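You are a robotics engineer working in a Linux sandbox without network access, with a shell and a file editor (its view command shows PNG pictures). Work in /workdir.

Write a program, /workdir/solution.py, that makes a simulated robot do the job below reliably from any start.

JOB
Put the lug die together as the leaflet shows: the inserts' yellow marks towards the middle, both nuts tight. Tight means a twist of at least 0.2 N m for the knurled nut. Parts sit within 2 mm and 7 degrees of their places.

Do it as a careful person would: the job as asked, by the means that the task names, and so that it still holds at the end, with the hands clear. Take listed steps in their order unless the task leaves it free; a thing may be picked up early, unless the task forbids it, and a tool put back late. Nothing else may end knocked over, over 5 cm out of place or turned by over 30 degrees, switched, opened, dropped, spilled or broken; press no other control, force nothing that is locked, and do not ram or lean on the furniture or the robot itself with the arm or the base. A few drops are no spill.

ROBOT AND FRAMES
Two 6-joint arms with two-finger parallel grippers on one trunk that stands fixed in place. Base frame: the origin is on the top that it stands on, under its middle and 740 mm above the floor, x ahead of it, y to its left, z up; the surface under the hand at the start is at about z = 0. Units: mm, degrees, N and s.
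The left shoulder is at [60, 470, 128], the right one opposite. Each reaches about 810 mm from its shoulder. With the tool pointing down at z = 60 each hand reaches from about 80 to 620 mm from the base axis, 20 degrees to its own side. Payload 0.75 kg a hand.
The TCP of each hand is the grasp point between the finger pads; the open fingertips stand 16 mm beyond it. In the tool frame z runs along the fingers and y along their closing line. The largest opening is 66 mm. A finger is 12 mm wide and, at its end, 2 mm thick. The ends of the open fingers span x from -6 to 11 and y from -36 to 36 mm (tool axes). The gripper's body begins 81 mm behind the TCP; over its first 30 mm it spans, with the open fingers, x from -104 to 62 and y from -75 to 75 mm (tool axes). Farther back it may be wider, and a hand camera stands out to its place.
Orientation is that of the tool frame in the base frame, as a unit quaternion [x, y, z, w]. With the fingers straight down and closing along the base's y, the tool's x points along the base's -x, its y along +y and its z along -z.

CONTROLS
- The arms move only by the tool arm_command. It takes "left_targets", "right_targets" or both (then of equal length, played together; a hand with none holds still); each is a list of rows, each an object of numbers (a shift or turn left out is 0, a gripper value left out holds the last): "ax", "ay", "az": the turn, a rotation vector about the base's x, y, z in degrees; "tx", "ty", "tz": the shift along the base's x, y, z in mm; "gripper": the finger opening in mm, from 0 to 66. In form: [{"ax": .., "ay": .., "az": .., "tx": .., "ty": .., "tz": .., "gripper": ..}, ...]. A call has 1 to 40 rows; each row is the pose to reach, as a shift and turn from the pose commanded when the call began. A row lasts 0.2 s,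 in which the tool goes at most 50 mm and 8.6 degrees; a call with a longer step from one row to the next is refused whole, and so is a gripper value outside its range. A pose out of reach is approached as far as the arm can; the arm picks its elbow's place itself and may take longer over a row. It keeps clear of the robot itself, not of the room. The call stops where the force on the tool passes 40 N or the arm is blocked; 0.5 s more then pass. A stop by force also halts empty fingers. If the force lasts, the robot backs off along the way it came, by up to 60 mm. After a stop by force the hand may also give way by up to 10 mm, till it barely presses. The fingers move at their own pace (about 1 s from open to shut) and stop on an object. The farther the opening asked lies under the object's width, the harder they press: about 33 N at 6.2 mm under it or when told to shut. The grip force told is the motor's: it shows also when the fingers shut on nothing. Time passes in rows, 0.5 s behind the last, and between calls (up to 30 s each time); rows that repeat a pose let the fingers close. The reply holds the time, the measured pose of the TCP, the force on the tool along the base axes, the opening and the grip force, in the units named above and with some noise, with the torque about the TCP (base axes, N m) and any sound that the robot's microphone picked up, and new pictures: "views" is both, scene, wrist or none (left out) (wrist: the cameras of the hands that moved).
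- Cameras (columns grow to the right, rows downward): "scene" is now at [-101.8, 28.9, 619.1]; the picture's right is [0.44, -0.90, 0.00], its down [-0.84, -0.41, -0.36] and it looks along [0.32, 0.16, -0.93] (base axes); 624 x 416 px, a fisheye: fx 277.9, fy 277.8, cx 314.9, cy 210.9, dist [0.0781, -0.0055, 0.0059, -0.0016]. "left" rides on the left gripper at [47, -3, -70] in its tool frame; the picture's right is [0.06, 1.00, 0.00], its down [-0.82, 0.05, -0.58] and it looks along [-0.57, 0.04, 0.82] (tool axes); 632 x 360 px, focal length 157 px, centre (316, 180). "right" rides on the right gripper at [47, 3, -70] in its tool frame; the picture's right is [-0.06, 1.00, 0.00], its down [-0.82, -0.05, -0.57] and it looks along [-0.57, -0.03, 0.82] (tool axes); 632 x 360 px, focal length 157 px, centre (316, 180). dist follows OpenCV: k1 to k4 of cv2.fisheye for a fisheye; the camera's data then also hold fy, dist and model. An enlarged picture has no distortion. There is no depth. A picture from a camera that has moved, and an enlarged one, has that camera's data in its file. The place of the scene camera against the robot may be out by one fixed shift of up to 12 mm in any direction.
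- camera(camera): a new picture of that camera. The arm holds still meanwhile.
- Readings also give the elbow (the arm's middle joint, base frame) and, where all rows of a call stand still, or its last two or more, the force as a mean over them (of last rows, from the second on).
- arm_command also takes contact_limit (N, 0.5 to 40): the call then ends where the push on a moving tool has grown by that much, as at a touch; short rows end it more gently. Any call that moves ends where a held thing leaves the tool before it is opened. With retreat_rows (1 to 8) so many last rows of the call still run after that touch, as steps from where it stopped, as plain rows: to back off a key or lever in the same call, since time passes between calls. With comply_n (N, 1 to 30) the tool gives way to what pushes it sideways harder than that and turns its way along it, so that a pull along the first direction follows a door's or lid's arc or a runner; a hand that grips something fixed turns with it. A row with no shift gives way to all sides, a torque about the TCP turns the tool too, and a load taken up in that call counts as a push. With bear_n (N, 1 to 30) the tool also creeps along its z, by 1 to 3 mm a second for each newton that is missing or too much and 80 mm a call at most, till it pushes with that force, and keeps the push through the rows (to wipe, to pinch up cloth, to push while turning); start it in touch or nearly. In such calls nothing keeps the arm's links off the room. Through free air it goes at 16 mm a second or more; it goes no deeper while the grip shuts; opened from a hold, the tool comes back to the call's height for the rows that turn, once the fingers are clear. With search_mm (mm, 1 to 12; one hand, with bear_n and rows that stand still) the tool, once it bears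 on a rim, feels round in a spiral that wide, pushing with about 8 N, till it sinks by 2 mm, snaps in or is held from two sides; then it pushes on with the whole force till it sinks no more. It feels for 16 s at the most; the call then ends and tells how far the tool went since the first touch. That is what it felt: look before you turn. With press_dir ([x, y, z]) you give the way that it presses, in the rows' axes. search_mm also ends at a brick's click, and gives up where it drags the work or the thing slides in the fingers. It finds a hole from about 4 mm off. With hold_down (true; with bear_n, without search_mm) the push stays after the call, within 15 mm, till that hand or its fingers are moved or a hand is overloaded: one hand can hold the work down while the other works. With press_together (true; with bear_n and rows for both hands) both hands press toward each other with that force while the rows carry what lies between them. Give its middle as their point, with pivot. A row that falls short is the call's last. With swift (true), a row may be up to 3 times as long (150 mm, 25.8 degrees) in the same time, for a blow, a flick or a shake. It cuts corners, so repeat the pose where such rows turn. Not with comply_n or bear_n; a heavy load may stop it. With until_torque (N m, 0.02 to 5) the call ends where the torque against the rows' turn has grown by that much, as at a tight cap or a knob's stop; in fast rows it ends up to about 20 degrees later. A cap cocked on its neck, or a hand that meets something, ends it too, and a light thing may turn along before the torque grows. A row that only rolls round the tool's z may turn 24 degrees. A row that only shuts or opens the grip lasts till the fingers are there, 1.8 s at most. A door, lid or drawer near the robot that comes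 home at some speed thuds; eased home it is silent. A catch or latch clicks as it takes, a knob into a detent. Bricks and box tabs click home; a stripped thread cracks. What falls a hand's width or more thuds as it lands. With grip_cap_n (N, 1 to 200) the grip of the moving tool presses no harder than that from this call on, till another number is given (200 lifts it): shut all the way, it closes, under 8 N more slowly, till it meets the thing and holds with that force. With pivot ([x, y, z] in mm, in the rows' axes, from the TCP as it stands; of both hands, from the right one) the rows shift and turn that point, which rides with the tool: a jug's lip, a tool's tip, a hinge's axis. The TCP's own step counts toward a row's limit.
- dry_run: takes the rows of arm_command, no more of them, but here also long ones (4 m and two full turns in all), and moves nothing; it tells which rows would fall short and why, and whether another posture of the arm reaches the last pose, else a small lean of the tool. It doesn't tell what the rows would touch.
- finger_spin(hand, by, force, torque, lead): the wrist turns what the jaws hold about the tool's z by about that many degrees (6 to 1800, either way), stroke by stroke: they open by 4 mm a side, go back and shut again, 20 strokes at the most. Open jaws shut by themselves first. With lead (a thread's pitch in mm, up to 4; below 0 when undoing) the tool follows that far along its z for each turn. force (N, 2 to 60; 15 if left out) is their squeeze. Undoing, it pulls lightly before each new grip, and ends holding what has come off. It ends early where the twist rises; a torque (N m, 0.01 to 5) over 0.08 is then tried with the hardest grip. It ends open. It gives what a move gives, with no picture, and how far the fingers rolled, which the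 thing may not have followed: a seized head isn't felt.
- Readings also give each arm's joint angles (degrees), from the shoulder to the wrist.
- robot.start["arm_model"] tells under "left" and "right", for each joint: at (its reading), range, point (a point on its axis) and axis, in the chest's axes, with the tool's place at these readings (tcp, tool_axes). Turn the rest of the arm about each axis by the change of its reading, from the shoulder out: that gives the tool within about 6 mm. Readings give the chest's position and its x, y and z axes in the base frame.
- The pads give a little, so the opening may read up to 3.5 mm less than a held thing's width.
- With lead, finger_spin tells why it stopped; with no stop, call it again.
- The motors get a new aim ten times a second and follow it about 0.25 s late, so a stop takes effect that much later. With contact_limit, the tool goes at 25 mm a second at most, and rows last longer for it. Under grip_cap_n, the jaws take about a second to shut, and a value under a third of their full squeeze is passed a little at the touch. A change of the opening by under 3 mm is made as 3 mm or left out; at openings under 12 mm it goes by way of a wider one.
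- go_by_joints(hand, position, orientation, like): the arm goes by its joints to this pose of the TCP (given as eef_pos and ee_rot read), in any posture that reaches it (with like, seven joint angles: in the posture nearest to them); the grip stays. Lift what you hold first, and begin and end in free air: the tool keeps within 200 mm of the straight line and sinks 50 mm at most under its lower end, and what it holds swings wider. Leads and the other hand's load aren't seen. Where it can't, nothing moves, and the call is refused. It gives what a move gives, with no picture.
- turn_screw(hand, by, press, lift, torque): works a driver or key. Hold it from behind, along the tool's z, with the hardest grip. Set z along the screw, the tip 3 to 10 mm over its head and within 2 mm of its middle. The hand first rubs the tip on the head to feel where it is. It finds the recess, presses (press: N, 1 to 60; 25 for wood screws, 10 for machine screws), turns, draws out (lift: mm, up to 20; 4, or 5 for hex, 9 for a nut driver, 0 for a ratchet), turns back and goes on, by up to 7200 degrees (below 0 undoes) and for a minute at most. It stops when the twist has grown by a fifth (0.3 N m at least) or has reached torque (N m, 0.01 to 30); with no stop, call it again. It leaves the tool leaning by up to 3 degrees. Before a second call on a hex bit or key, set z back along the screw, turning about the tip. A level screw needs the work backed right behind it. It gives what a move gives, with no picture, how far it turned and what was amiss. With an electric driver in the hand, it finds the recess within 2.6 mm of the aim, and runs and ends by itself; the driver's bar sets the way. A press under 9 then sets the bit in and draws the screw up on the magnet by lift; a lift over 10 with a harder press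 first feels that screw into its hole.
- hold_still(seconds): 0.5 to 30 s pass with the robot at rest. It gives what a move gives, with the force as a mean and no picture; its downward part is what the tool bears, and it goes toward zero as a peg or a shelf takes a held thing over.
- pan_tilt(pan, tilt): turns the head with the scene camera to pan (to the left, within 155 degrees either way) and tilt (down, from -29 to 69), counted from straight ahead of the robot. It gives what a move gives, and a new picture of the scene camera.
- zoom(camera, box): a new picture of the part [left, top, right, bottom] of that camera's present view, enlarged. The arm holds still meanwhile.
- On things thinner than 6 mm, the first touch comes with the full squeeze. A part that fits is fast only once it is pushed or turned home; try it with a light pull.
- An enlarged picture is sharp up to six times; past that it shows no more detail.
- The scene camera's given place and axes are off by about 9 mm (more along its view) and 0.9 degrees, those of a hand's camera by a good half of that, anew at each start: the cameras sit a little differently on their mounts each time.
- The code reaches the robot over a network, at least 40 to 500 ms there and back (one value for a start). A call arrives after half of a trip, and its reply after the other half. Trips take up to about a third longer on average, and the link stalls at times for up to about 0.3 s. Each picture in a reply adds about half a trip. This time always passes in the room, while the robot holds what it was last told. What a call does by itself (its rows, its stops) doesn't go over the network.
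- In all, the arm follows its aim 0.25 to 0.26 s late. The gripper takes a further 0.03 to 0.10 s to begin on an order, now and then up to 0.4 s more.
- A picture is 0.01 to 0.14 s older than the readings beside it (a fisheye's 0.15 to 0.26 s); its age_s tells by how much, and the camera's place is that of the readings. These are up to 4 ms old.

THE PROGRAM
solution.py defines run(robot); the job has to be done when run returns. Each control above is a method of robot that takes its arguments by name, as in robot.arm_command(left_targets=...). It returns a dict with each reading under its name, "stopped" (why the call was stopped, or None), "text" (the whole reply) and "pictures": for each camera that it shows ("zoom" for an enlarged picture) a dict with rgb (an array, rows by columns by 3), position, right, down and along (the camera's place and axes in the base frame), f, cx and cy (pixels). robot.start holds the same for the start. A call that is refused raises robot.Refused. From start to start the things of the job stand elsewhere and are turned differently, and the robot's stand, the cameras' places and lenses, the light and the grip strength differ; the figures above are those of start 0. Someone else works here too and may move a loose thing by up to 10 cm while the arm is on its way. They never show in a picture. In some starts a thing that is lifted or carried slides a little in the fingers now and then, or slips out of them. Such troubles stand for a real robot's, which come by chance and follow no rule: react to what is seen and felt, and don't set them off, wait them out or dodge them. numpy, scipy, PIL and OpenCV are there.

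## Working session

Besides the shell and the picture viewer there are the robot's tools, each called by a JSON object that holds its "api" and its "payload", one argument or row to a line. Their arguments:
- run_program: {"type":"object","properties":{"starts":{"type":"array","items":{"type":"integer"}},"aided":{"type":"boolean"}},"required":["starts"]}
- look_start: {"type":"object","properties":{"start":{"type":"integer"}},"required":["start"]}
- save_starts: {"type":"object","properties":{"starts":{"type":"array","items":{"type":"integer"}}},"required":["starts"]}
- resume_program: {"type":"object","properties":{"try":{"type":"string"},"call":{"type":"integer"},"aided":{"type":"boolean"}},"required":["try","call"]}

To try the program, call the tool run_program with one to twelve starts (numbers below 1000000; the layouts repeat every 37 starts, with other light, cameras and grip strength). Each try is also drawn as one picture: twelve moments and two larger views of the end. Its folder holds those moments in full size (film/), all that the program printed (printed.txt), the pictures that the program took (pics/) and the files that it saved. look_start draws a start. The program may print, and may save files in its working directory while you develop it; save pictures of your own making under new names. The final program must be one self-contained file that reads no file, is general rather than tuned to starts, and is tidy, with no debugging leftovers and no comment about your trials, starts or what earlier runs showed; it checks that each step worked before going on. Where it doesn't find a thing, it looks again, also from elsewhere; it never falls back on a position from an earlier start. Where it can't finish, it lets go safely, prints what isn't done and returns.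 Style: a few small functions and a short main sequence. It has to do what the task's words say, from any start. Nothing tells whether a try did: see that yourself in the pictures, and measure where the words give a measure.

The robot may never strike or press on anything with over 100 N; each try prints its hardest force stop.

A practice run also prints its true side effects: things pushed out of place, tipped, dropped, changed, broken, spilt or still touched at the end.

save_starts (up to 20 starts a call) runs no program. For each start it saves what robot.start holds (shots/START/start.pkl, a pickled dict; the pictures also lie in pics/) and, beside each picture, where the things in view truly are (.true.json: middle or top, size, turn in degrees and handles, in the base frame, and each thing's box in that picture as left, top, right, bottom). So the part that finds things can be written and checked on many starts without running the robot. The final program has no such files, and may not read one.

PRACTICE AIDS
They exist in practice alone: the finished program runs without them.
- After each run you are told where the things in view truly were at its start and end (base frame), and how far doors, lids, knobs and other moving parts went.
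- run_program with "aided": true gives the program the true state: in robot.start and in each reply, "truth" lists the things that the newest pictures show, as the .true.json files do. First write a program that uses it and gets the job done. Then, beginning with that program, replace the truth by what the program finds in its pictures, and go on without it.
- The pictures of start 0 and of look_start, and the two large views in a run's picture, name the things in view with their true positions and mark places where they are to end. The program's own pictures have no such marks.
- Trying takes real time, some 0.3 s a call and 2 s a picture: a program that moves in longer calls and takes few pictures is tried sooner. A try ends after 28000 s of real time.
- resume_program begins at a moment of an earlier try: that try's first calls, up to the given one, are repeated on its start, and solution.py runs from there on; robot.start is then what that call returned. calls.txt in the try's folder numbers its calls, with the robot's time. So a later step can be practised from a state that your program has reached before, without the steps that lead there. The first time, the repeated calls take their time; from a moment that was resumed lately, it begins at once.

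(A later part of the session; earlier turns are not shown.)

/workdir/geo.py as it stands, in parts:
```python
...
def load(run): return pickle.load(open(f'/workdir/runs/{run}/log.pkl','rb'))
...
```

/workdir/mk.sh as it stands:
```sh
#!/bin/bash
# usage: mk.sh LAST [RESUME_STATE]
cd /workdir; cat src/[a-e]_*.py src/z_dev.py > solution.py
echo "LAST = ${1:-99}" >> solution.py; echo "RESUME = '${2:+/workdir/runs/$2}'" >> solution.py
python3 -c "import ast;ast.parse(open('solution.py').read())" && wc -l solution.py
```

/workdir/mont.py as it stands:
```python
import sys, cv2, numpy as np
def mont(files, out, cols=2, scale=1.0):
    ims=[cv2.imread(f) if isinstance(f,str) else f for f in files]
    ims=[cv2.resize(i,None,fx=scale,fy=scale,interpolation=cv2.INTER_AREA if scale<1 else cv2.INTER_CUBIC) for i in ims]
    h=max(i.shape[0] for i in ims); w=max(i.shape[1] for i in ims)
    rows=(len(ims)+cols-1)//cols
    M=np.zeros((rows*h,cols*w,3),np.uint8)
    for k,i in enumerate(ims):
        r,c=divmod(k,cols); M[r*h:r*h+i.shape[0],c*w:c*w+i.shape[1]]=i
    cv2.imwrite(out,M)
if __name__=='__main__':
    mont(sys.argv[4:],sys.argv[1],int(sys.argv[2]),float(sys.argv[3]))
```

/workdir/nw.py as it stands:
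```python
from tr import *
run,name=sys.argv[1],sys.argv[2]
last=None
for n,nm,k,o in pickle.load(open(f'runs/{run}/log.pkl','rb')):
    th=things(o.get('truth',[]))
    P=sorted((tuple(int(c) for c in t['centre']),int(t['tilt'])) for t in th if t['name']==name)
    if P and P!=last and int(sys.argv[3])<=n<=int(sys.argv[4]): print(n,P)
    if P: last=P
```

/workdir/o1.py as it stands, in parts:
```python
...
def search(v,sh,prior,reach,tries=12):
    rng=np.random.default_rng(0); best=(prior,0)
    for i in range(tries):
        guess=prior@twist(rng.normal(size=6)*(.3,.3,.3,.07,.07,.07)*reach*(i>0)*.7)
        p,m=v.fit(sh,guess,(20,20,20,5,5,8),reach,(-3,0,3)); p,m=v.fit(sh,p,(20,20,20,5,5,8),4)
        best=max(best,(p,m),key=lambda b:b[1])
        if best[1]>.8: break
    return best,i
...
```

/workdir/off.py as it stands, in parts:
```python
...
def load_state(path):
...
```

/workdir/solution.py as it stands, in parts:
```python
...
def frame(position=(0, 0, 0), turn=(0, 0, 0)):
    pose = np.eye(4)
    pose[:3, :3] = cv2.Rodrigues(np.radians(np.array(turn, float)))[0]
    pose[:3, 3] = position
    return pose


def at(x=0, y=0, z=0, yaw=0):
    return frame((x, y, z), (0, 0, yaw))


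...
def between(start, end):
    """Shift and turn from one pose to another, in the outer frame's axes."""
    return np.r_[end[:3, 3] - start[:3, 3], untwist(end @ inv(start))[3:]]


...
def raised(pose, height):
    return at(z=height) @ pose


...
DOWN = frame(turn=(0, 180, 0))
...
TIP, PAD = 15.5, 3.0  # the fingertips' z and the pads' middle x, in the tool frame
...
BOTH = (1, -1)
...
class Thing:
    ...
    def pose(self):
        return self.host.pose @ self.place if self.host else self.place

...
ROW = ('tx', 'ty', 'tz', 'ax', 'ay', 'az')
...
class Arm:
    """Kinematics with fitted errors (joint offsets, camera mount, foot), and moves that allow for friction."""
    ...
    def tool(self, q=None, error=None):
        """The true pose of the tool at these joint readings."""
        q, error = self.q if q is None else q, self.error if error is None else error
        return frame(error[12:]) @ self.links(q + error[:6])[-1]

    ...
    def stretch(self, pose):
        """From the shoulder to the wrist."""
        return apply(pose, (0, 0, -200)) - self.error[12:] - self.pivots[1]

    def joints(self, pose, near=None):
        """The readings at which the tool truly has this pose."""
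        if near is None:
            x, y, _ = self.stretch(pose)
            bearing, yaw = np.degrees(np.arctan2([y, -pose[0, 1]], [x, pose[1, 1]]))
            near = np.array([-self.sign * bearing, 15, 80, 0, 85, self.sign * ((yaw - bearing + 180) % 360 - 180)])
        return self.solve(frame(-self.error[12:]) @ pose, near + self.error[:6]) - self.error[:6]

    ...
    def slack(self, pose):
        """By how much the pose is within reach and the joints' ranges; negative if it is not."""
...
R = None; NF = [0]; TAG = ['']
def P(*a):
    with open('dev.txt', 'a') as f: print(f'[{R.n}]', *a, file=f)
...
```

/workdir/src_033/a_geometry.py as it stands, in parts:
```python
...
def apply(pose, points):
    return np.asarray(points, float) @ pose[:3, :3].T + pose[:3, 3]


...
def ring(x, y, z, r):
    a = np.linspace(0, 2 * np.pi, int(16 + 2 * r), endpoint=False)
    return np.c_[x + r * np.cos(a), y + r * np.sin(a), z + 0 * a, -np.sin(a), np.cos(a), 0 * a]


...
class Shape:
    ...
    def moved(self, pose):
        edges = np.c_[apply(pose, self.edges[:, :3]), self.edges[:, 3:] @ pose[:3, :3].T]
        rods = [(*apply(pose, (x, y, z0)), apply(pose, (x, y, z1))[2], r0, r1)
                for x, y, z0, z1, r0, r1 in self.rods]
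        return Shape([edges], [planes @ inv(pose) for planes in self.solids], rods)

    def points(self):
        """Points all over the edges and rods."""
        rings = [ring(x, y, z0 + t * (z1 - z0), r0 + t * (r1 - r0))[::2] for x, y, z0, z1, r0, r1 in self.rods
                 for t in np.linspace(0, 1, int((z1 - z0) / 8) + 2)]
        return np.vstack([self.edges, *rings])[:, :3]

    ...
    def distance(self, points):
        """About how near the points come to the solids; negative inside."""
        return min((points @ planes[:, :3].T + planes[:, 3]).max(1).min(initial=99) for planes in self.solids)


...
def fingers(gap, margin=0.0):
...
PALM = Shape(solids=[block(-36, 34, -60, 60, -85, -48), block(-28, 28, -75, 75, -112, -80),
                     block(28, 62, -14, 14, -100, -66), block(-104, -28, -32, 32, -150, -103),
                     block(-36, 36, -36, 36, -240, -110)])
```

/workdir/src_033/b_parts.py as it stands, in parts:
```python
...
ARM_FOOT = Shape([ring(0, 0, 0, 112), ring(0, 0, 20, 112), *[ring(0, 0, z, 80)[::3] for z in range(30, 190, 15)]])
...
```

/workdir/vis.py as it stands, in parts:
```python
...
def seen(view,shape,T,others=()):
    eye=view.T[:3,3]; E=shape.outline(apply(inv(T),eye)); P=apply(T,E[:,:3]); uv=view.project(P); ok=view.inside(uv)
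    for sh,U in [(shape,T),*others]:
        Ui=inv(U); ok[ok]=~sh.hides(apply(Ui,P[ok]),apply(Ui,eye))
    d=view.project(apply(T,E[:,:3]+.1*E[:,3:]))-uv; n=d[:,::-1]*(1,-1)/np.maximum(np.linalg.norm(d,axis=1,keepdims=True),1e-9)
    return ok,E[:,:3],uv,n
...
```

```bash
cd /workdir && python3 nw.py 033_start53 insert 0 900 2>&1 | head -8; grep -n SURVEY runs/033_start53/dev.txt | cut -c1-400 | head -4; python3 - <<'E'
import pickle,numpy as np,glob
Q=[]
for r in glob.glob('runs/03[1-3]_*/log.pkl')+glob.glob('runs/028_*/log.pkl'):
    for n,nm,k,o in pickle.load(open(r,'rb')):
        for s in('left','right'):
            if s+'_targets' in k and s+'_joint angles' in o: Q.append((*o[s+'_joint angles'],*o[s+'_eef_pos'],r[5:16],n))
Q.sort(key=lambda q:-q[3]); seen=set()
for q in Q[:3000]:
    if (q[-2],q[-1]//60) not in seen: seen.add((q[-2],q[-1]//60)); print(q)
    if len(seen)>14: break
E
cat > x7.py <<'E'
def experiment(R):
    arm = Arm(R, 'left'); start = arm.tool()
    for r in (200, 170, 150, 130):
      for lean in (0, 20):
        goal = at(60, 470, 0, -45) @ at(r, 0, 25) @ frame(turn=(0, lean, 0)) @ DOWN
        rows = [dict(zip(ROW, between(start, raised(goal, h)).tolist())) for h in (150, 100, 50, 25, 0)]
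        o = R.dry_run(left_targets=rows)
        P(r, lean, arm.joints(goal).round(), norm(arm.stretch(goal)).round(), o['text'], {k: v for k, v in o.items() if k not in ('text', 'pictures')} if r == 130 else '')
E
./mk.sh 0; cat x7.py >> solution.py
```

```text
1:[19] SURVEY 15 [('die', 256, -4, 88), ('pin', 119, -181, -105), ('hol', 420, -25, 89), ('eje', 349, 57, 92), ('was', 348, -291, 110), ('ins', 177, 9, -21), ('ins', 169, 351, -164), ('rai', 344, 285, 11), ('rai', 380, 174, 36), ('run', 226, 280, 63), ('nut', 200, -359, 0), ('nut', 297, -403, 0), ('spr', 367, -180, 0), ('spr', 252, 140, 0), ('spr', 357, -122, 0)]
148:[566] SURVEY 9 [('die', 256, -5, 88), ('pin', 117, -186, -107), ('was', 348, -291, 110), ('ins', 177, 10, -21), ('ins', 169, 352, -164), ('run', 226, 280, 63), ('nut', 200, -359, 0), ('nut', 297, -403, 0), ('spr', 357, -122, 0)]
202:[755] SURVEY 7 [('die', 256, -2, 88), ('pin', 115, -181, -107), ('was', 345, -285, 109), ('ins', 169, 358, -165), ('nut', 197, -353, 0), ('nut', 294, -396, 0), ('spr', 356, -117, 0)]
210:[795] SURVEY 7 [('die', 256, -2, 88), ('pin', 115, -181, -107), ('was', 345, -285, 109), ('ins', 169, 357, -165), ('nut', 197, -353, 0), ('nut', 294, -396, 0), ('spr', 356, -117, 0)]
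(49.7, -25.8, 0.0, 156.9, 3.7, 46.8, 6.9, 154.4, -344.3, 27.6, '033_start81', 1000)
(49.7, -26.1, 0.0, 156.9, 3.9, 47.0, -7.7, 153.8, -344.4, 28.1, '031_start44', 1052)
(68.0, -30.4, 0.0, 155.6, -2.5, 52.5, -26.6, 123.9, -330.9, 44.3, '033_start52', 826)
(87.9, -20.9, 0.0, 153.7, -2.1, 49.4, -6.5, 71.3, -309.0, 26.2, '028_start19', 1094)
(75.3, -28.4, 0.0, 153.6, -2.7, 55.4, 1.4, 106.4, -323.7, 47.7, '033_start54', 410)
(88.0, -20.6, 0.0, 153.5, -2.4, 49.4, -7.3, 71.9, -308.4, 25.9, '031_start56', 1057)
(79.2, -27.9, 0.0, 153.3, 2.4, 50.4, 5.8, 85.9, -299.9, 48.3, '033_start82', 481)
(79.2, -27.6, 0.0, 153.1, 2.2, 50.1, 4.9, 86.5, -298.8, 48.3, '028_start8/', 514)
(79.2, -27.9, 0.0, 153.0, 2.4, 50.7, 5.8, 86.2, -299.2, 49.6, '033_start82', 479)
(78.7, -27.1, 0.0, 152.8, 2.3, 50.0, 4.6, 88.1, -297.2, 48.1, '031_start45', 515)
(83.8, -19.3, 0.0, 152.1, 3.7, 49.2, -1.0, 68.8, -299.9, 27.4, '028_start0/', 804)
(84.0, -20.0, 0.0, 152.0, 3.5, 50.3, -1.2, 68.3, -301.2, 30.3, '031_start37', 769)
(88.7, -18.6, 0.0, 149.8, -14.3, 36.6, 36.9, 94.9, -239.4, 41.6, '031_start42', 781)
(88.8, -19.6, 0.0, 149.0, -13.8, 38.3, 36.6, 94.3, -238.7, 47.9, '031_start42', 779)
(62.1, -21.2, 0.0, 149.0, -4.9, 52.0, 7.4, 158.4, -312.5, 46.5, '031_start40', 548)
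1480 solution.py
```

{"api": "run_program", "payload": {
  "starts": [0]
}}

```text
start 0: the program ran to its end; ended at 3 s after 8 calls; force stops 0; side effects: none; picture: runs/034_start0/film.png
truly, at the start (base frame, mm): die base middle [222.0, -64.0, 43.0], turned 106.0 degrees; spacer rail middle [396.0, 303.0, 17.0], turned 27.0 degrees; spacer rail middle [105.0, 20.0, 17.0], turned -118.0 degrees; ejector plate middle [270.0, 154.0, 5.0], turned 155.0 degrees; ejector pin middle [257.0, -207.0, 32.0], turned -92.0 degrees; ejector pin middle [256.0, -240.0, 32.0], turned -92.0 degrees; return spring middle [100.0, -193.0, 12.0], turned -45.0 degrees; return spring middle [316.0, -187.0, 12.0], turned 5.0 degrees; holder plate middle [402.0, -91.0, 7.0], turned 112.0 degrees; runner block middle [26.0, 202.0, 8.0], turned 173.0 degrees; cavity insert middle [211.0, 307.0, 8.0], turned -34.0 degrees; cavity insert middle [290.0, 274.0, 8.0], turned -6.0 degrees; sprue cone middle [65.0, -290.0, 15.0], turned -135.0 degrees; washer middle [366.0, -280.0, 15.0], turned -105.0 degrees; washer middle [353.0, -328.0, 15.0], turned -105.0 degrees; knurled nut middle [404.0, 178.0, 11.0], turned 163.0 degrees
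truly, at the end (base frame, mm): die base middle [222.0, -64.0, 43.0], turned 106.0 degrees; spacer rail middle [396.0, 303.0, 17.0], turned 27.0 degrees; spacer rail middle [105.0, 20.0, 17.0], turned -118.0 degrees; ejector plate middle [270.0, 154.0, 5.0], turned 155.0 degrees; ejector pin middle [257.0, -207.0, 32.0], turned -92.0 degrees; ejector pin middle [256.0, -240.0, 32.0], turned -92.0 degrees; return spring middle [100.0, -193.0, 12.0], turned -45.0 degrees; return spring middle [316.0, -187.0, 12.0], turned 5.0 degrees; holder plate middle [402.0, -91.0, 7.0], turned 112.0 degrees; runner block middle [26.0, 202.0, 8.0], turned 173.0 degrees; cavity insert middle [211.0, 307.0, 8.0], turned -34.0 degrees; cavity insert middle [290.0, 274.0, 8.0], turned -6.0 degrees; sprue cone middle [65.0, -290.0, 15.0], turned -135.0 degrees; washer middle [366.0, -280.0, 15.0], turned -105.0 degrees; washer middle [353.0, -328.0, 15.0], turned -105.0 degrees; knurled nut middle [404.0, 178.0, 11.0], turned 163.0 degrees
```

```bash
cd /workdir && cut -c1-900 runs/034_start0/dev.txt
```

```text
[1] 200 0 [ 45. -14. 148.   0.  46.  -0.] 222.0 every row is in reach 
[2] 200 20 [ 45.  -0. 136.  -0.  64.  -0.] 281.0 every row is in reach 
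[3] 170 0 [ 45. -20. 154.   0.  47.  -0.] 196.0 every row is in reach 
[4] 170 20 [ 45.  -5. 142.  -0.  63.  -0.] 253.0 every row is in reach 
[5] 150 0 [ 45. -25. 157.   0.  48.  -0.] 179.0 every row is in reach 
[6] 150 20 [ 45.  -8. 146.  -0.  63.  -0.] 234.0 every row is in reach 
[7] 130 0 [ 45. -30. 160.   0.  50.  -0.] 162.0 left hand would fall short: row 5 (row 5: the arm would meet the robot's body; short by 17.0 mm and 0.0 degrees; no clear posture reaches the last pose from here; it does with the tool turned by [0.0, 15.0, 0.0] degrees about the base axes) {'stopped': None, 'left hand would fall short': "row 5 (row 5: the arm would meet the robot's body; short by 17.0 mm and 0.0 degrees; no clear posture reaches the last pose from here; it does with the tool turned by [0.0, 15.0, 0.0] degrees about the base axes)"}
[8] 130 20 [ 45. -12. 150.  -0.  63.  -0.] 216.0 every row is in reach {'stopped': None, 'every row is in reach': ''}
```

```bash
cd /workdir && cat > x7.py <<'E'
def experiment(R):
    arm = Arm(R, 'left'); start = arm.tool(); rng = np.random.default_rng(1); out = []
    while len(out) < 400:
        r, b, yaw, lean = rng.uniform(115, 240), rng.uniform(-110, -10), rng.uniform(-180, 180), rng.choice([0, 0, 15, -15, 30, -30])
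        goal = at(60, 470, 0, b) @ at(r, 0, 15, yaw) @ frame(turn=(0, lean, 0)) @ DOWN
        hs = [140, 110, 90, 70, 55, 40, 30, 20, 10, 0]
        if min(arm.slack(raised(goal, h)) for h in (0, 140)) < 0 or abs(arm.joints(goal)[5]) > 150: continue
        rows = [dict(zip(ROW, between(start, raised(goal, h)).tolist())) for h in hs]
        try: out.append((goal, hs, R.dry_run(left_targets=rows)['text']))
        except Exception as e: P(e)
    pickle.dump(out, open('dry.pkl', 'wb'))
E
./mk.sh 0; cat x7.py >> solution.py
```

```text
1480 solution.py
```

{"api": "run_program", "payload": {
  "starts": [0]
}}

```text
start 0: the program ran to its end; ended at 168 s after 400 calls; force stops 0; side effects: none; picture: runs/035_start0/film.png
truly, at the start (base frame, mm): die base middle [222.0, -64.0, 43.0], turned 106.0 degrees; spacer rail middle [396.0, 303.0, 17.0], turned 27.0 degrees; spacer rail middle [105.0, 20.0, 17.0], turned -118.0 degrees; ejector plate middle [270.0, 154.0, 5.0], turned 155.0 degrees; ejector pin middle [257.0, -207.0, 32.0], turned -92.0 degrees; ejector pin middle [256.0, -240.0, 32.0], turned -92.0 degrees; return spring middle [100.0, -193.0, 12.0], turned -45.0 degrees; return spring middle [316.0, -187.0, 12.0], turned 5.0 degrees; holder plate middle [402.0, -91.0, 7.0], turned 112.0 degrees; runner block middle [26.0, 202.0, 8.0], turned 173.0 degrees; cavity insert middle [211.0, 307.0, 8.0], turned -34.0 degrees; cavity insert middle [290.0, 274.0, 8.0], turned -6.0 degrees; sprue cone middle [65.0, -290.0, 15.0], turned -135.0 degrees; washer middle [366.0, -280.0, 15.0], turned -105.0 degrees; washer middle [353.0, -328.0, 15.0], turned -105.0 degrees; knurled nut middle [404.0, 178.0, 11.0], turned 163.0 degrees
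truly, at the end (base frame, mm): die base middle [222.0, -64.0, 43.0], turned 106.0 degrees; spacer rail middle [396.0, 303.0, 17.0], turned 27.0 degrees; spacer rail middle [105.0, 20.0, 17.0], turned -118.0 degrees; ejector plate middle [270.0, 154.0, 5.0], turned 155.0 degrees; ejector pin middle [257.0, -207.0, 32.0], turned -92.0 degrees; ejector pin middle [256.0, -240.0, 32.0], turned -92.0 degrees; return spring middle [100.0, -193.0, 12.0], turned -45.0 degrees; return spring middle [316.0, -187.0, 12.0], turned 5.0 degrees; holder plate middle [402.0, -91.0, 7.0], turned 112.0 degrees; runner block middle [26.0, 202.0, 8.0], turned 173.0 degrees; cavity insert middle [211.0, 307.0, 8.0], turned -34.0 degrees; cavity insert middle [290.0, 274.0, 8.0], turned -6.0 degrees; sprue cone middle [65.0, -290.0, 15.0], turned -135.0 degrees; washer middle [366.0, -280.0, 15.0], turned -105.0 degrees; washer middle [353.0, -328.0, 15.0], turned -105.0 degrees; knurled nut middle [404.0, 178.0, 11.0], turned 163.0 degrees
```

```bash
cd /workdir && cat off.py | head -30; cat > dr.py <<'E'
from tr import *
D=pickle.load(open('runs/035_start0/dry.pkl','rb'))
S=pickle.load(open('shots/0/start.pkl','rb'))
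class Rb: start=S
arm=Arm(Rb,'left')
import collections
print(collections.Counter(re.sub(r'[-\d.]+','#',t)[:110] for g,h,t in D).most_common(6))
bad=[];good=[]
for g,hs,t in D:
    m=re.search(r'\(row (\d+): (.*?); short by (\S+) mm and (\S+)',t)
    if not m: good.append(g)
    else:
        k=int(m[1])-1; bad.append((raised(g,hs[k]),float(m[3]),k,m[2]))
print(len(good),len(bad))
foot=ARM_FOOT.moved(at(60,470)).points()
def feats(T):
    q=arm.joints(T); return (PALM+fingers(66)).distance(apply(inv(T),foot)), norm(arm.stretch(T)), q
for T,s,k,w in sorted(bad,key=lambda b:-feats(b[0])[0])[:40]:
    f=feats(T); print('bad %.0f st %.0f'%f[:2],f[2].round(),'short',s,'row',k,'z %.0f'%T[2,3],w[-20:])
for T in sorted(good,key=lambda b:feats(b)[0])[:15]:
    f=feats(T); print('good %.0f st %.0f'%f[:2],f[2].round())
E
python3 dr.py
```

```text
import sys,time,pickle,glob,os
for f in sorted(glob.glob('/workdir/src/[a-e]_*.py')): exec(open(f).read())
from mont import mont
np.set_printoptions(precision=2,suppress=True,linewidth=200)
def mk(d):
    s=Shape(); s.__dict__.update(d); return s
def getfit(f):
    n,ff,c,pose,bl,sh,prior,sigma,reach,yaws,out,met=pickle.load(open(f,'rb'))
    v=View(dict(rgb=cv2.imread(os.path.dirname(f)+f'/{n:04d}.png')[...,::-1].copy(),f=ff,cx=c[0]+.5,cy=c[1]+.5),pose,[(mk(b),p) for b,p in bl])
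    return v,mk(sh),prior,sigma,reach,yaws,out,met,n
def draw(view, items, scale=1):
    im = cv2.resize(view.rgb[..., ::-1].copy(),None,fx=scale,fy=scale,interpolation=cv2.INTER_CUBIC)
    for k, (shape, T) in enumerate(items):
        for p in view.visible(shape, T)[1]: cv2.circle(im, tuple(np.round(((p+.5)*scale-.5) * 8).astype(int).tolist()), 4, [(255, 0, 255), (0, 255, 0)][k%2], -1, cv2.LINE_AA, 3)
    return im
class FakeRobot:
    def __init__(s,start): s.start=start
def start_of(run):
    return pickle.load(open(f'/workdir/shots/{int(run.split("start")[1])}/start.pkl','rb'))
def load_state(path):
    class Up(pickle.Unpickler):
        def persistent_load(s, p): return KINDS[p[1]] if p[0] == 'kind' else globals()[p[1]]
    cell, seats, k, start, n = Up(open(path, 'rb')).load(); cell.robot = FakeRobot(start)
    if 'fixtures' in cell.__dict__:
        f=cell.__dict__.pop('fixtures'); a=sum(len(s.points()) for s in ROBOT[1:])+len(POLE.points())+4*30; b=len(LEAFLET.points()); w=len(WALL.points())
        cell.standing=[s.points() for s in ROBOT]+[f[-2*w-b:-2*w],f[-2*w:-w],f[-w:]]
    for a in cell.arms: a.robot = cell.robot
    return cell, seats, k, n
def trace(run, a, b, side, point=(PAD,0,TIP)):
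    cell=load_state(sorted(glob.glob(f'runs/{run}/state*.pkl'))[-1])[0]; arm=cell.arms[side=='right']; T0=None
[('every row is in reach', 280), ("left hand would fall short: row #, #, #, #, #, #, # (row #: the arm would meet the robot's body; short by # mm", 49), ("left hand would fall short: row #, #, #, #, # (row #: the arm would meet the robot's body; short by # mm and #", 18), ("left hand would fall short: row #, #, #, # (row #: the arm would meet the robot's body; short by # mm and # de", 14), ("left hand would fall short: row #, #, #, #, #, # (row #: the arm would meet the robot's body; short by # mm an", 13), ("left hand would fall short: row # (row #: the arm would meet the robot's body; short by # mm and # degrees; no", 10)]
280 120
bad 75 st 340 [128. -12. 123. -24.  89. -49.] short 187.0 row 0 z 155  is at the shoulder)
bad 73 st 338 [130. -13. 124. -24.  88. -50.] short 186.0 row 0 z 155  is at the shoulder)
bad 65 st 324 [132. -16. 127. -25.  87. -53.] short 174.0 row 0 z 155  is at the shoulder)
bad 24 st 270 [ 30. -13. 138.  -6.  84. -10.] short 5.0 row 3 z 85 eet the robot's body
bad 22 st 264 [ 34. -14. 140.  -2.  84.  -3.] short 4.0 row 3 z 85 eet the robot's body
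bad 20 st 214 [  25.   -5.  150.   34.   55. -140.] short 5.0 row 9 z 15 eet the robot's body
bad 18 st 220 [ 16. -13. 149.  15.  54.  44.] short 5.0 row 8 z 25 eet the robot's body
bad 18 st 260 [ 25. -15. 140.  -7.  84. -11.] short 11.0 row 3 z 85 eet the robot's body
bad 17 st 256 [ 15. -16. 141.   3.  84.   5.] short 6.0 row 3 z 85 eet the robot's body
bad 16 st 169 [ -9. -21. 159.  47.  36.  83.] short 11.0 row 7 z 35 eet the robot's body
bad 16 st 257 [  9. -15. 141.  15.  81.  24.] short 10.0 row 3 z 85 eet the robot's body
bad 15 st 193 [ 16. -16. 154.  22.  44.  71.] short 11.0 row 9 z 15 eet the robot's body
bad 15 st 237 [ -9. -12. 145.  20.  71.  30.] short 18.0 row 5 z 55 eet the robot's body
bad 15 st 201 [ 15. -19. 153.   0.  47.  59.] short 7.0 row 8 z 25 eet the robot's body
bad 15 st 198 [  -2.   -8.  153.   37.   52. -136.] short 10.0 row 9 z 15 eet the robot's body
bad 15 st 236 [ 16.  -4. 145.  23.  63.  29.] short 12.0 row 8 z 25 eet the robot's body
bad 15 st 193 [ 17. -21. 154.   0.  47.  45.] short 6.0 row 8 z 25 eet the robot's body
bad 14 st 253 [ 27. -16. 142.  -4.  84.  -6.] short 11.0 row 3 z 85 eet the robot's body
bad 14 st 217 [  -5.  -13.  149.   28.   64. -139.] short 4.0 row 6 z 45 eet the robot's body
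bad 13 st 210 [   1.  -18.  151.   17.   55. -125.] short 8.0 row 7 z 35 eet the robot's body
bad 13 st 204 [ 20. -21. 152.   0.  50. 107.] short 5.0 row 7 z 35 eet the robot's body
bad 13 st 164 [ 18. -23. 160.  20.  35. -65.] short 9.0 row 9 z 15 eet the robot's body
bad 12 st 218 [  1. -19. 149.  12.  61.  38.] short 6.0 row 6 z 45 eet the robot's body
bad 12 st 186 [ -9. -10. 156.  40.  50.  47.] short 8.0 row 9 z 15 eet the robot's body
bad 12 st 175 [-15. -13. 158.  46.  44.  56.] short 8.0 row 9 z 15 eet the robot's body
bad 12 st 181 [ 18. -22. 157.  21.  41. 101.] short 9.0 row 8 z 25 eet the robot's body
bad 11 st 187 [ 10. -20. 155.  21.  42. -87.] short 13.0 row 8 z 25 eet the robot's body
bad 11 st 168 [ 15. -14. 159.  50.  40.  61.] short 8.0 row 9 z 15 eet the robot's body
bad 10 st 220 [   3.  -16.  149.   27.   67. -138.] short 8.0 row 5 z 55 eet the robot's body
bad 9 st 234 [ 24. -17. 146.  22.  74.  35.] short 17.0 row 4 z 70 eet the robot's body
bad 9 st 240 [ 23.  -1. 145.  20.  63.  23.] short 13.0 row 9 z 15 eet the robot's body
bad 9 st 187 [ -5. -20. 155.  21.  45.  83.] short 4.0 row 8 z 25 eet the robot's body
bad 9 st 171 [ -15.  -14.  159.   47.   43. -122.] short 10.0 row 9 z 15 eet the robot's body
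bad 9 st 247 [-14. -18. 143.  17.  80.  29.] short 9.0 row 3 z 85 eet the robot's body
bad 9 st 146 [ 10. -28. 163.   0.  30.  -0.] short 11.0 row 9 z 15 eet the robot's body
bad 9 st 248 [ 31. -18. 143.  15.  81.  24.] short 11.0 row 3 z 85 eet the robot's body
bad 8 st 204 [ -16.  -19.  152.   31.   64. -131.] short 5.0 row 5 z 55 eet the robot's body
bad 8 st 215 [  -1.  -20.  150.   14.   59. -132.] short 8.0 row 6 z 45 eet the robot's body
bad 8 st 241 [  6. -19. 144.  21.  78.  35.] short 11.0 row 3 z 85 eet the robot's body
bad 7 st 186 [ 13. -21. 156.  38.  55.  60.] short 12.0 row 6 z 45 eet the robot's body
good -6 st 165 [  9. -22. 160.  19.  34. 119.]
good -1 st 171 [  8. -21. 159.  20.  33. 119.]
good 1 st 238 [  1.  -1. 145.   9.  66.  10.]
good 3 st 194 [  5. -15. 154.  12.  28. 149.]
good 6 st 244 [ -0.  -0. 144.  13.  65.  16.]
good 8 st 154 [ -5. -17. 162.  59.  21. -92.]
good 8 st 242 [  6.  -1. 144.   3.  67.   4.]
good 11 st 250 [ 30.   0. 143.   6.  67.   7.]
good 11 st 252 [ 37.   1. 142. -11.  66. -13.]
good 12 st 206 [ 24. -13. 152.   2.  56.   6.]
good 13 st 207 [ 11. -12. 151.   3.  56.   7.]
good 13 st 250 [ 35.   0. 143.  16.  64.  20.]
good 14 st 255 [ -3.   1. 142.  13.  66.  16.]
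good 14 st 164 [  9. -15. 160.  53.  36.  66.]
good 14 st 256 [ 31.   1. 141.   7.  67.   8.]
```

```bash
cd /workdir && cat > dr2.py <<'E'
from tr import *
from scipy.optimize import differential_evolution
D=pickle.load(open('runs/035_start0/dry.pkl','rb'))
S=pickle.load(open('shots/0/start.pkl','rb'))
class Rb: start=S
arm=Arm(Rb,'left')
bad=[];good=[]
for g,hs,t in D:
    m=re.search(r'\(row (\d+): (.*?); short by (\S+) mm and (\S+)',t)
    if not m: good+= [g,raised(g,40),raised(g,80)]
    elif 'body' in m[2]:
        k=int(m[1])-1
        if k>0: bad.append(raised(g,hs[k])); good.append(raised(g,hs[k-1]))
print(len(good),len(bad))
import collections
print(collections.Counter(re.search(r'\(row (\d+): (.*?); short',t)[2] for g,h,t in D if 'short' in t))
# hand surface points
def boxpts(x0,x1,y0,y1,z0,z1):
    return np.array(list(product(np.linspace(x0,x1,4),np.linspace(y0,y1,6),np.linspace(z0,z1,3))))
parts={'jaw':boxpts(-20,20,-60,60,-85,-48),'rail':boxpts(-28,28,-75,75,-112,-80),'cam':boxpts(28,62,-14,14,-100,-66),'block':boxpts(-104,-28,-32,32,-150,-103),'wrist':boxpts(-36,36,-36,36,-240,-110),'fing':boxpts(-6,11,-40,40,-48,16)}
def pts(Ts): return {k:np.array([apply(T,p)-(60,470,0) for T in Ts]) for k,p in parts.items()}
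G,B=pts(good),pts(bad)
def dist(P,p):
    hx,hy,top,r,top2=p[:5]; out=[]
    for i,k in enumerate(parts):
        a=P[k]; d=np.maximum(np.stack([np.abs(a[...,0])-hx,np.abs(a[...,1])-hy,a[...,2]-top],-1),-30)
        d1=norm(np.maximum(d,0),axis=-1)+np.minimum(d.max(-1),0)
        d=np.stack([np.hypot(a[...,0],a[...,1])-r,a[...,2]-top2],-1); d2=norm(np.maximum(d,0),axis=-1)+np.minimum(d.max(-1),0)
        out.append(np.minimum(d1,d2).min(1)-p[5+i])
    return np.array(out)
def loss(p): return np.maximum(0,2-dist(G,p).min(0)).sum()+np.maximum(0,2+dist(B,p).min(0)).sum()
r=differential_evolution(loss,[(30,120),(30,120),(0,220),(20,110),(50,260)]+[(-20,40)]*6,maxiter=60,popsize=8,seed=0,polish=False)
print(r.x.round(),r.fun,(dist(G,r.x).min(0)<0).sum(),(dist(B,r.x).min(0)>0).sum(),collections.Counter(dist(B,r.x).argmin(0)))
E
time python3 dr2.py
```

```text
957 117
Counter({"the arm would meet the robot's body": 117, 'joint 6 at its end (1 is at the shoulder)': 3})
[ 62.  35. 103. 102.  75.  18. -12.  -7.   1.  -5.   9.] 284.74783697427995 24 24 Counter({np.int64(5): 58, np.int64(0): 52, np.int64(3): 5, np.int64(2): 2})
real	6m21.239s
user	6m1.002s
sys	0m18.821s
```

View /workdir/runs/033_start53/map0019.png

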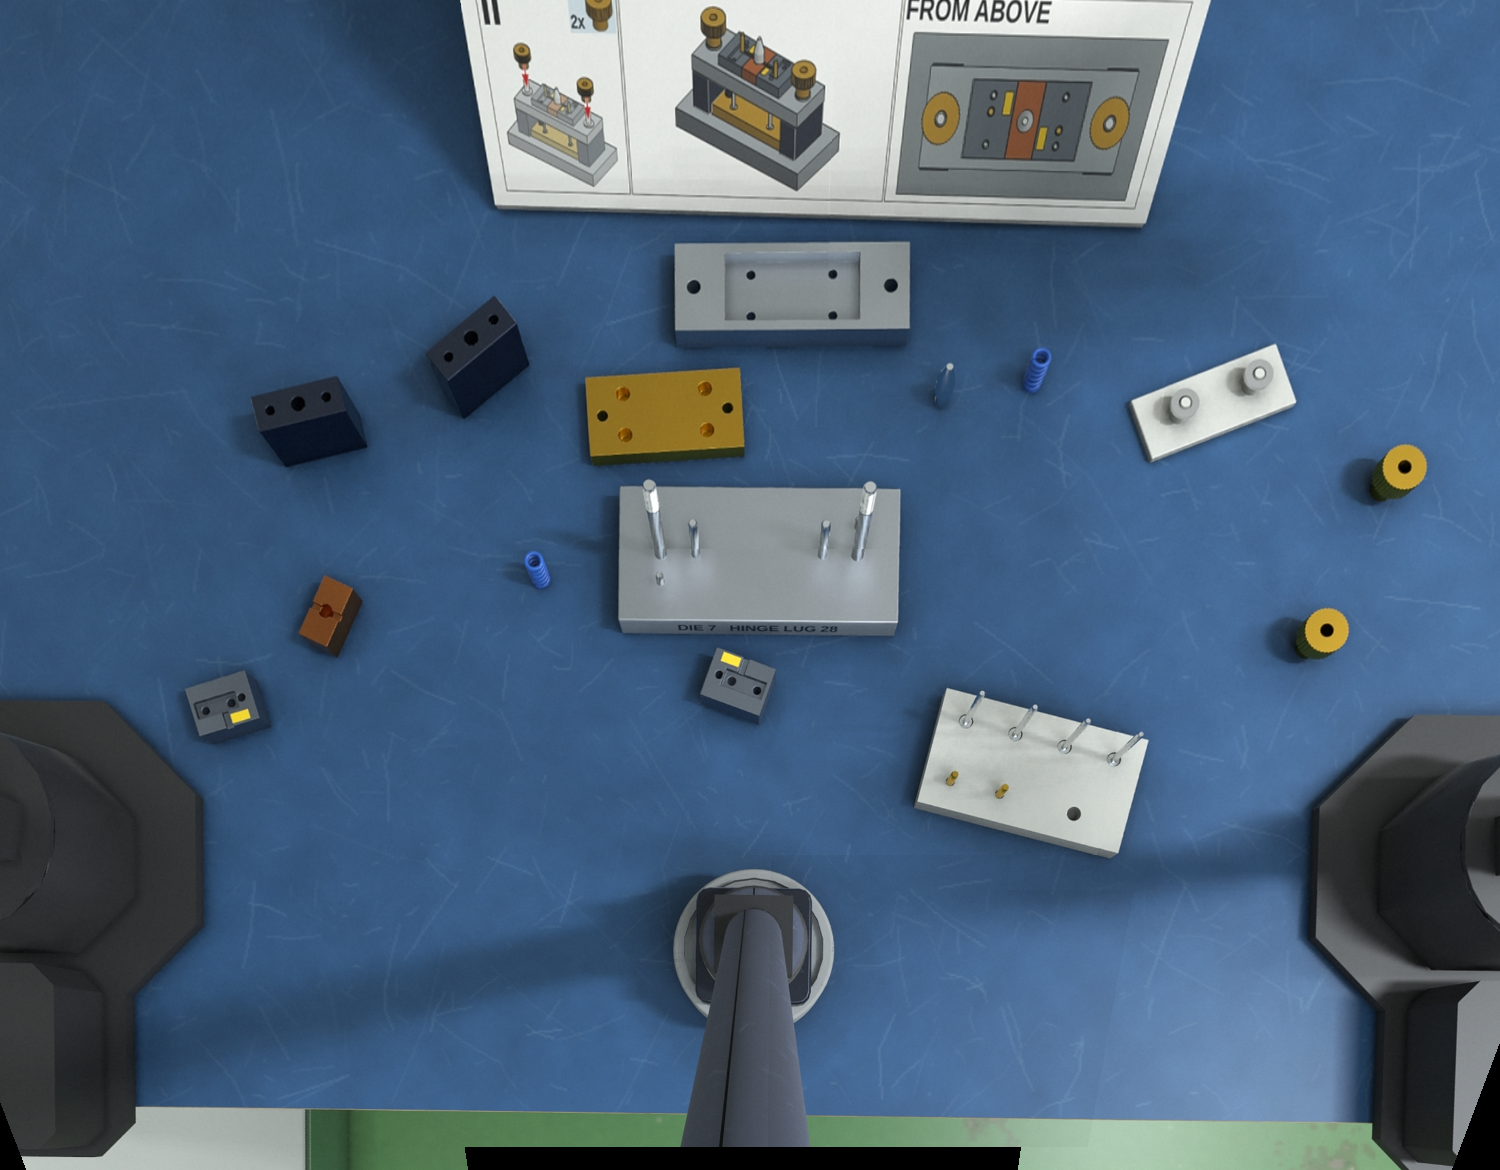

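```bash
cd /workdir
cat > x7.py <<'E'
def experiment(R):
    arm = Arm(R, 'left'); start = arm.tool(); foot = ARM_FOOT.moved(at(60, 470)).points()
    for spin in (0, 180, 90, 270):
      for lean in (0, 15, -15, 30, -30):
        goal = at(159, 347, 0, -164) @ at(z=9, yaw=spin) @ frame(turn=(0, lean, 0)) @ DOWN @ at(-PAD, 0, -TIP)
        if arm.slack(goal) < 0: P(spin, lean, 'slack'); continue
        rows = [dict(zip(ROW, between(start, raised(goal, h)).tolist()), gripper=51 if spin % 180 == 0 else 42) for h in (150, 100, 50, 25, 0)]
        o = R.dry_run(left_targets=rows)
        P(spin, lean, arm.joints(goal).round(), norm(arm.stretch(goal)).round(), 'room %.0f' % min((PALM + fingers(51)).distance(apply(inv(raised(goal, h)), foot)) for h in (0, 30, 60)), o['text'][:110])
E
./mk.sh 0; cat x7.py >> solution.py
cat > ft.py <<'E'
from tr import *
seen=set()
for f in sorted(glob.glob('runs/0[23]*/state00.pkl'))[::-1]:
    k=int(f.split('start')[1].split('/')[0])%37
    if k in seen: continue
    try: cell=load_state(f)[0]
    except Exception as e: continue
    seen.add(k); o=[]
    for t in cell.things:
        d=min(np.hypot(t.pose[0,3]-60,t.pose[1,3]-470*s) for s in BOTH)
        if d<235: o.append('%s %.0f'%(t.name,d))
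    print(k,o)
E
python3 ft.py
```

```text
1480 solution.py
10 []
8 ['pin stand 212', 'insert 232', 'rail 185', 'sprue cone 206']
7 ['nut 156', 'nut 207']
1 ['ejector plate 195', 'spring 201']
18 ['rail 218']
17 ['pin stand 204', 'insert 190', 'rail 147']
16 ['insert 161', 'nut 178']
15 ['pin stand 195']
14 ['ejector plate 230']
13 ['pin stand 232', 'insert 185', 'rail 167']
11 ['rail 230', 'spring 192']
4 ['pin stand 210', 'rail 220']
19 ['runner block 191', 'nut 164']
12 ['ejector plate 187', 'nut 201']
9 []
6 ['rail 194']
5 []
3 ['pin stand 220', 'ejector plate 194', 'spring 220']
2 ['spring 216']
0 ['insert 222', 'sprue cone 180']
```

{"api": "run_program", "payload": {
  "starts": [53]
}}

```text
start 53: the program ran to its end; ended at 1 s after 7 calls; force stops 0; side effects: none; picture: runs/036_start53/film.png
truly, at the start (base frame, mm): die base middle [256.0, 0.0, 43.0], turned -90.0 degrees; spacer rail middle [377.0, 180.0, 17.0], turned -141.0 degrees; spacer rail middle [336.0, 288.0, 17.0], turned -166.0 degrees; ejector plate middle [350.0, 62.0, 5.0], turned 94.0 degrees; return spring middle [377.0, -177.0, 12.0], turned 104.0 degrees; return spring middle [248.0, 143.0, 12.0], turned -143.0 degrees; holder plate middle [426.0, -19.0, 7.0], turned 91.0 degrees; runner block middle [218.0, 279.0, 8.0], turned -114.0 degrees; cavity insert middle [176.0, 12.0, 8.0], turned -19.0 degrees; cavity insert middle [159.0, 347.0, 8.0], turned -163.0 degrees; sprue cone middle [365.0, -118.0, 15.0], turned -57.0 degrees; washer middle [354.0, -271.0, 15.0], turned -68.0 degrees; washer middle [373.0, -317.0, 15.0], turned -68.0 degrees; knurled nut middle [210.0, -362.0, 11.0], turned 106.0 degrees; knurled nut middle [312.0, -407.0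, 11.0], turned 101.0 degrees; die leaflet middle [575.0, -38.0, 133.0], turned -91.0 degrees
truly, at the end (base frame, mm): die base middle [256.0, 0.0, 43.0], turned -90.0 degrees; spacer rail middle [377.0, 180.0, 17.0], turned -141.0 degrees; spacer rail middle [336.0, 288.0, 17.0], turned -166.0 degrees; ejector plate middle [350.0, 62.0, 5.0], turned 94.0 degrees; return spring middle [377.0, -177.0, 12.0], turned 104.0 degrees; return spring middle [248.0, 143.0, 12.0], turned -143.0 degrees; holder plate middle [426.0, -19.0, 7.0], turned 91.0 degrees; runner block middle [218.0, 279.0, 8.0], turned -114.0 degrees; cavity insert middle [176.0, 12.0, 8.0], turned -19.0 degrees; cavity insert middle [159.0, 347.0, 8.0], turned -163.0 degrees; sprue cone middle [365.0, -118.0, 15.0], turned -57.0 degrees; washer middle [354.0, -271.0, 15.0], turned -68.0 degrees; washer middle [373.0, -317.0, 15.0], turned -68.0 degrees; knurled nut middle [210.0, -362.0, 11.0], turned 106.0 degrees; knurled nut middle [312.0, -407.0, 11.0], turned 101.0 degrees; die leaflet middle [575.0, -38.0, 133.0], turned -91.0 degrees
```

```bash
cd /workdir && cut -c1-200 runs/036_start53/dev.txt
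```

```text
[0] 0 0 slack
[0] 0 15 slack
[1] 0 -15 [  36.  -16.  152.   14.   54. -138.] 206.0 room 9 left hand would fall short: row 4, 5 (row 4: the arm would meet the robot's body; short by 20.0 mm and 0.0 deg
[1] 0 30 slack
[2] 0 -30 [  25.   -5.  146.   22.   64. -153.] 232.0 room 14 left hand would fall short: row 4, 5 (row 4: the arm would meet the robot's body; short by 9.0 mm and 0.0 degr
[2] 180 0 slack
[3] 180 15 [ 35. -15. 151.  14.  54.  41.] 208.0 room 10 left hand would fall short: row 4, 5 (row 4: the arm would meet the robot's body; short by 22.0 mm and 0.0 deg
[3] 180 -15 slack
[4] 180 30 [ 24.  -4. 146.  21.  63.  26.] 235.0 room 14 left hand would fall short: row 4, 5 (row 4: the arm would meet the robot's body; short by 17.0 mm and 0.0 deg
[4] 180 -30 slack
[4] 90 0 slack
[5] 90 15 [ 57. -10. 146.  -5.  58. -13.] 231.0 room 28 every row is in reach
[5] 90 -15 slack
[6] 90 30 [ 61.   2. 138.  -7.  69.  -9.] 271.0 room 25 every row is in reach
[6] 90 -30 slack
[6] 270 0 slack
[6] 270 15 slack
[7] 270 -15 [ 57. -11. 147.  -5.  58. 166.] 226.0 room 1 every row is in reach
[7] 270 30 slack
[7] 270 -30 slack
```

```bash
cd /workdir && cat > dr3.py <<'E'
from tr import *
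D=pickle.load(open('runs/035_start0/dry.pkl','rb'))
bad=[];good=[]
for g,hs,t in D:
    m=re.search(r'\(row (\d+): (.*?); short by (\S+) mm and (\S+)',t)
    if not m: good+= [g]
    elif 'body' in m[2]: bad.append(g)
body=PALM+fingers(66)
zs=np.arange(0,190,15); rs=np.arange(70,150,5)
def table(T):
    out=np.zeros((len(zs),len(rs)))
    for i,z in enumerate(zs):
        P=np.concatenate([apply(inv(T),ring(60,470,z,r)[:,:3][np.linspace(0,16+2*r-1,60).astype(int)]) for r in rs])
        d=np.min([(P@p[:,:3].T+p[:,3]).max(1) for p in body.solids],0)
        out[i]=d.reshape(len(rs),-1).min(1)
    return out
G=np.array([table(T) for T in good]); B=np.array([table(T) for T in bad])
res=[]
for r0,z1,z2,r1 in product(range(110,146,5),(15,30,45,60,75,90),(75,90,105,120,150,180),(70,80,90,100)):
    if z2<=z1: continue
    k=np.round((np.interp(zs,[z1,z2],[r0,r1])-70)/5).astype(int)
    g=G[:,np.arange(len(zs)),k].min(1); b=B[:,np.arange(len(zs)),k].min(1)
    res.append(((g<.3).sum()+8*(b>.3).sum(),(g<.3).sum(),(b>.3).sum(),b.max().round(),r0,z1,z2,r1))
print(len(good),len(bad))
for r in sorted(res)[:12]: print(*r)
E
time python3 dr3.py
```

```text
280 117
20 12 1 3.0 130 30 105 90
21 13 1 3.0 130 30 75 100
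21 13 1 3.0 130 30 150 70
22 14 1 3.0 130 30 120 90
22 14 1 3.0 130 30 150 80
22 14 1 3.0 130 30 180 70
23 15 1 3.0 130 15 120 100
23 15 1 3.0 130 30 90 100
23 15 1 3.0 130 30 105 100
23 15 1 3.0 130 30 150 90
23 15 1 3.0 130 30 180 80
23 23 0 -1.0 130 45 105 80
real	0m6.996s
user	0m7.118s
sys	0m0.039s
```

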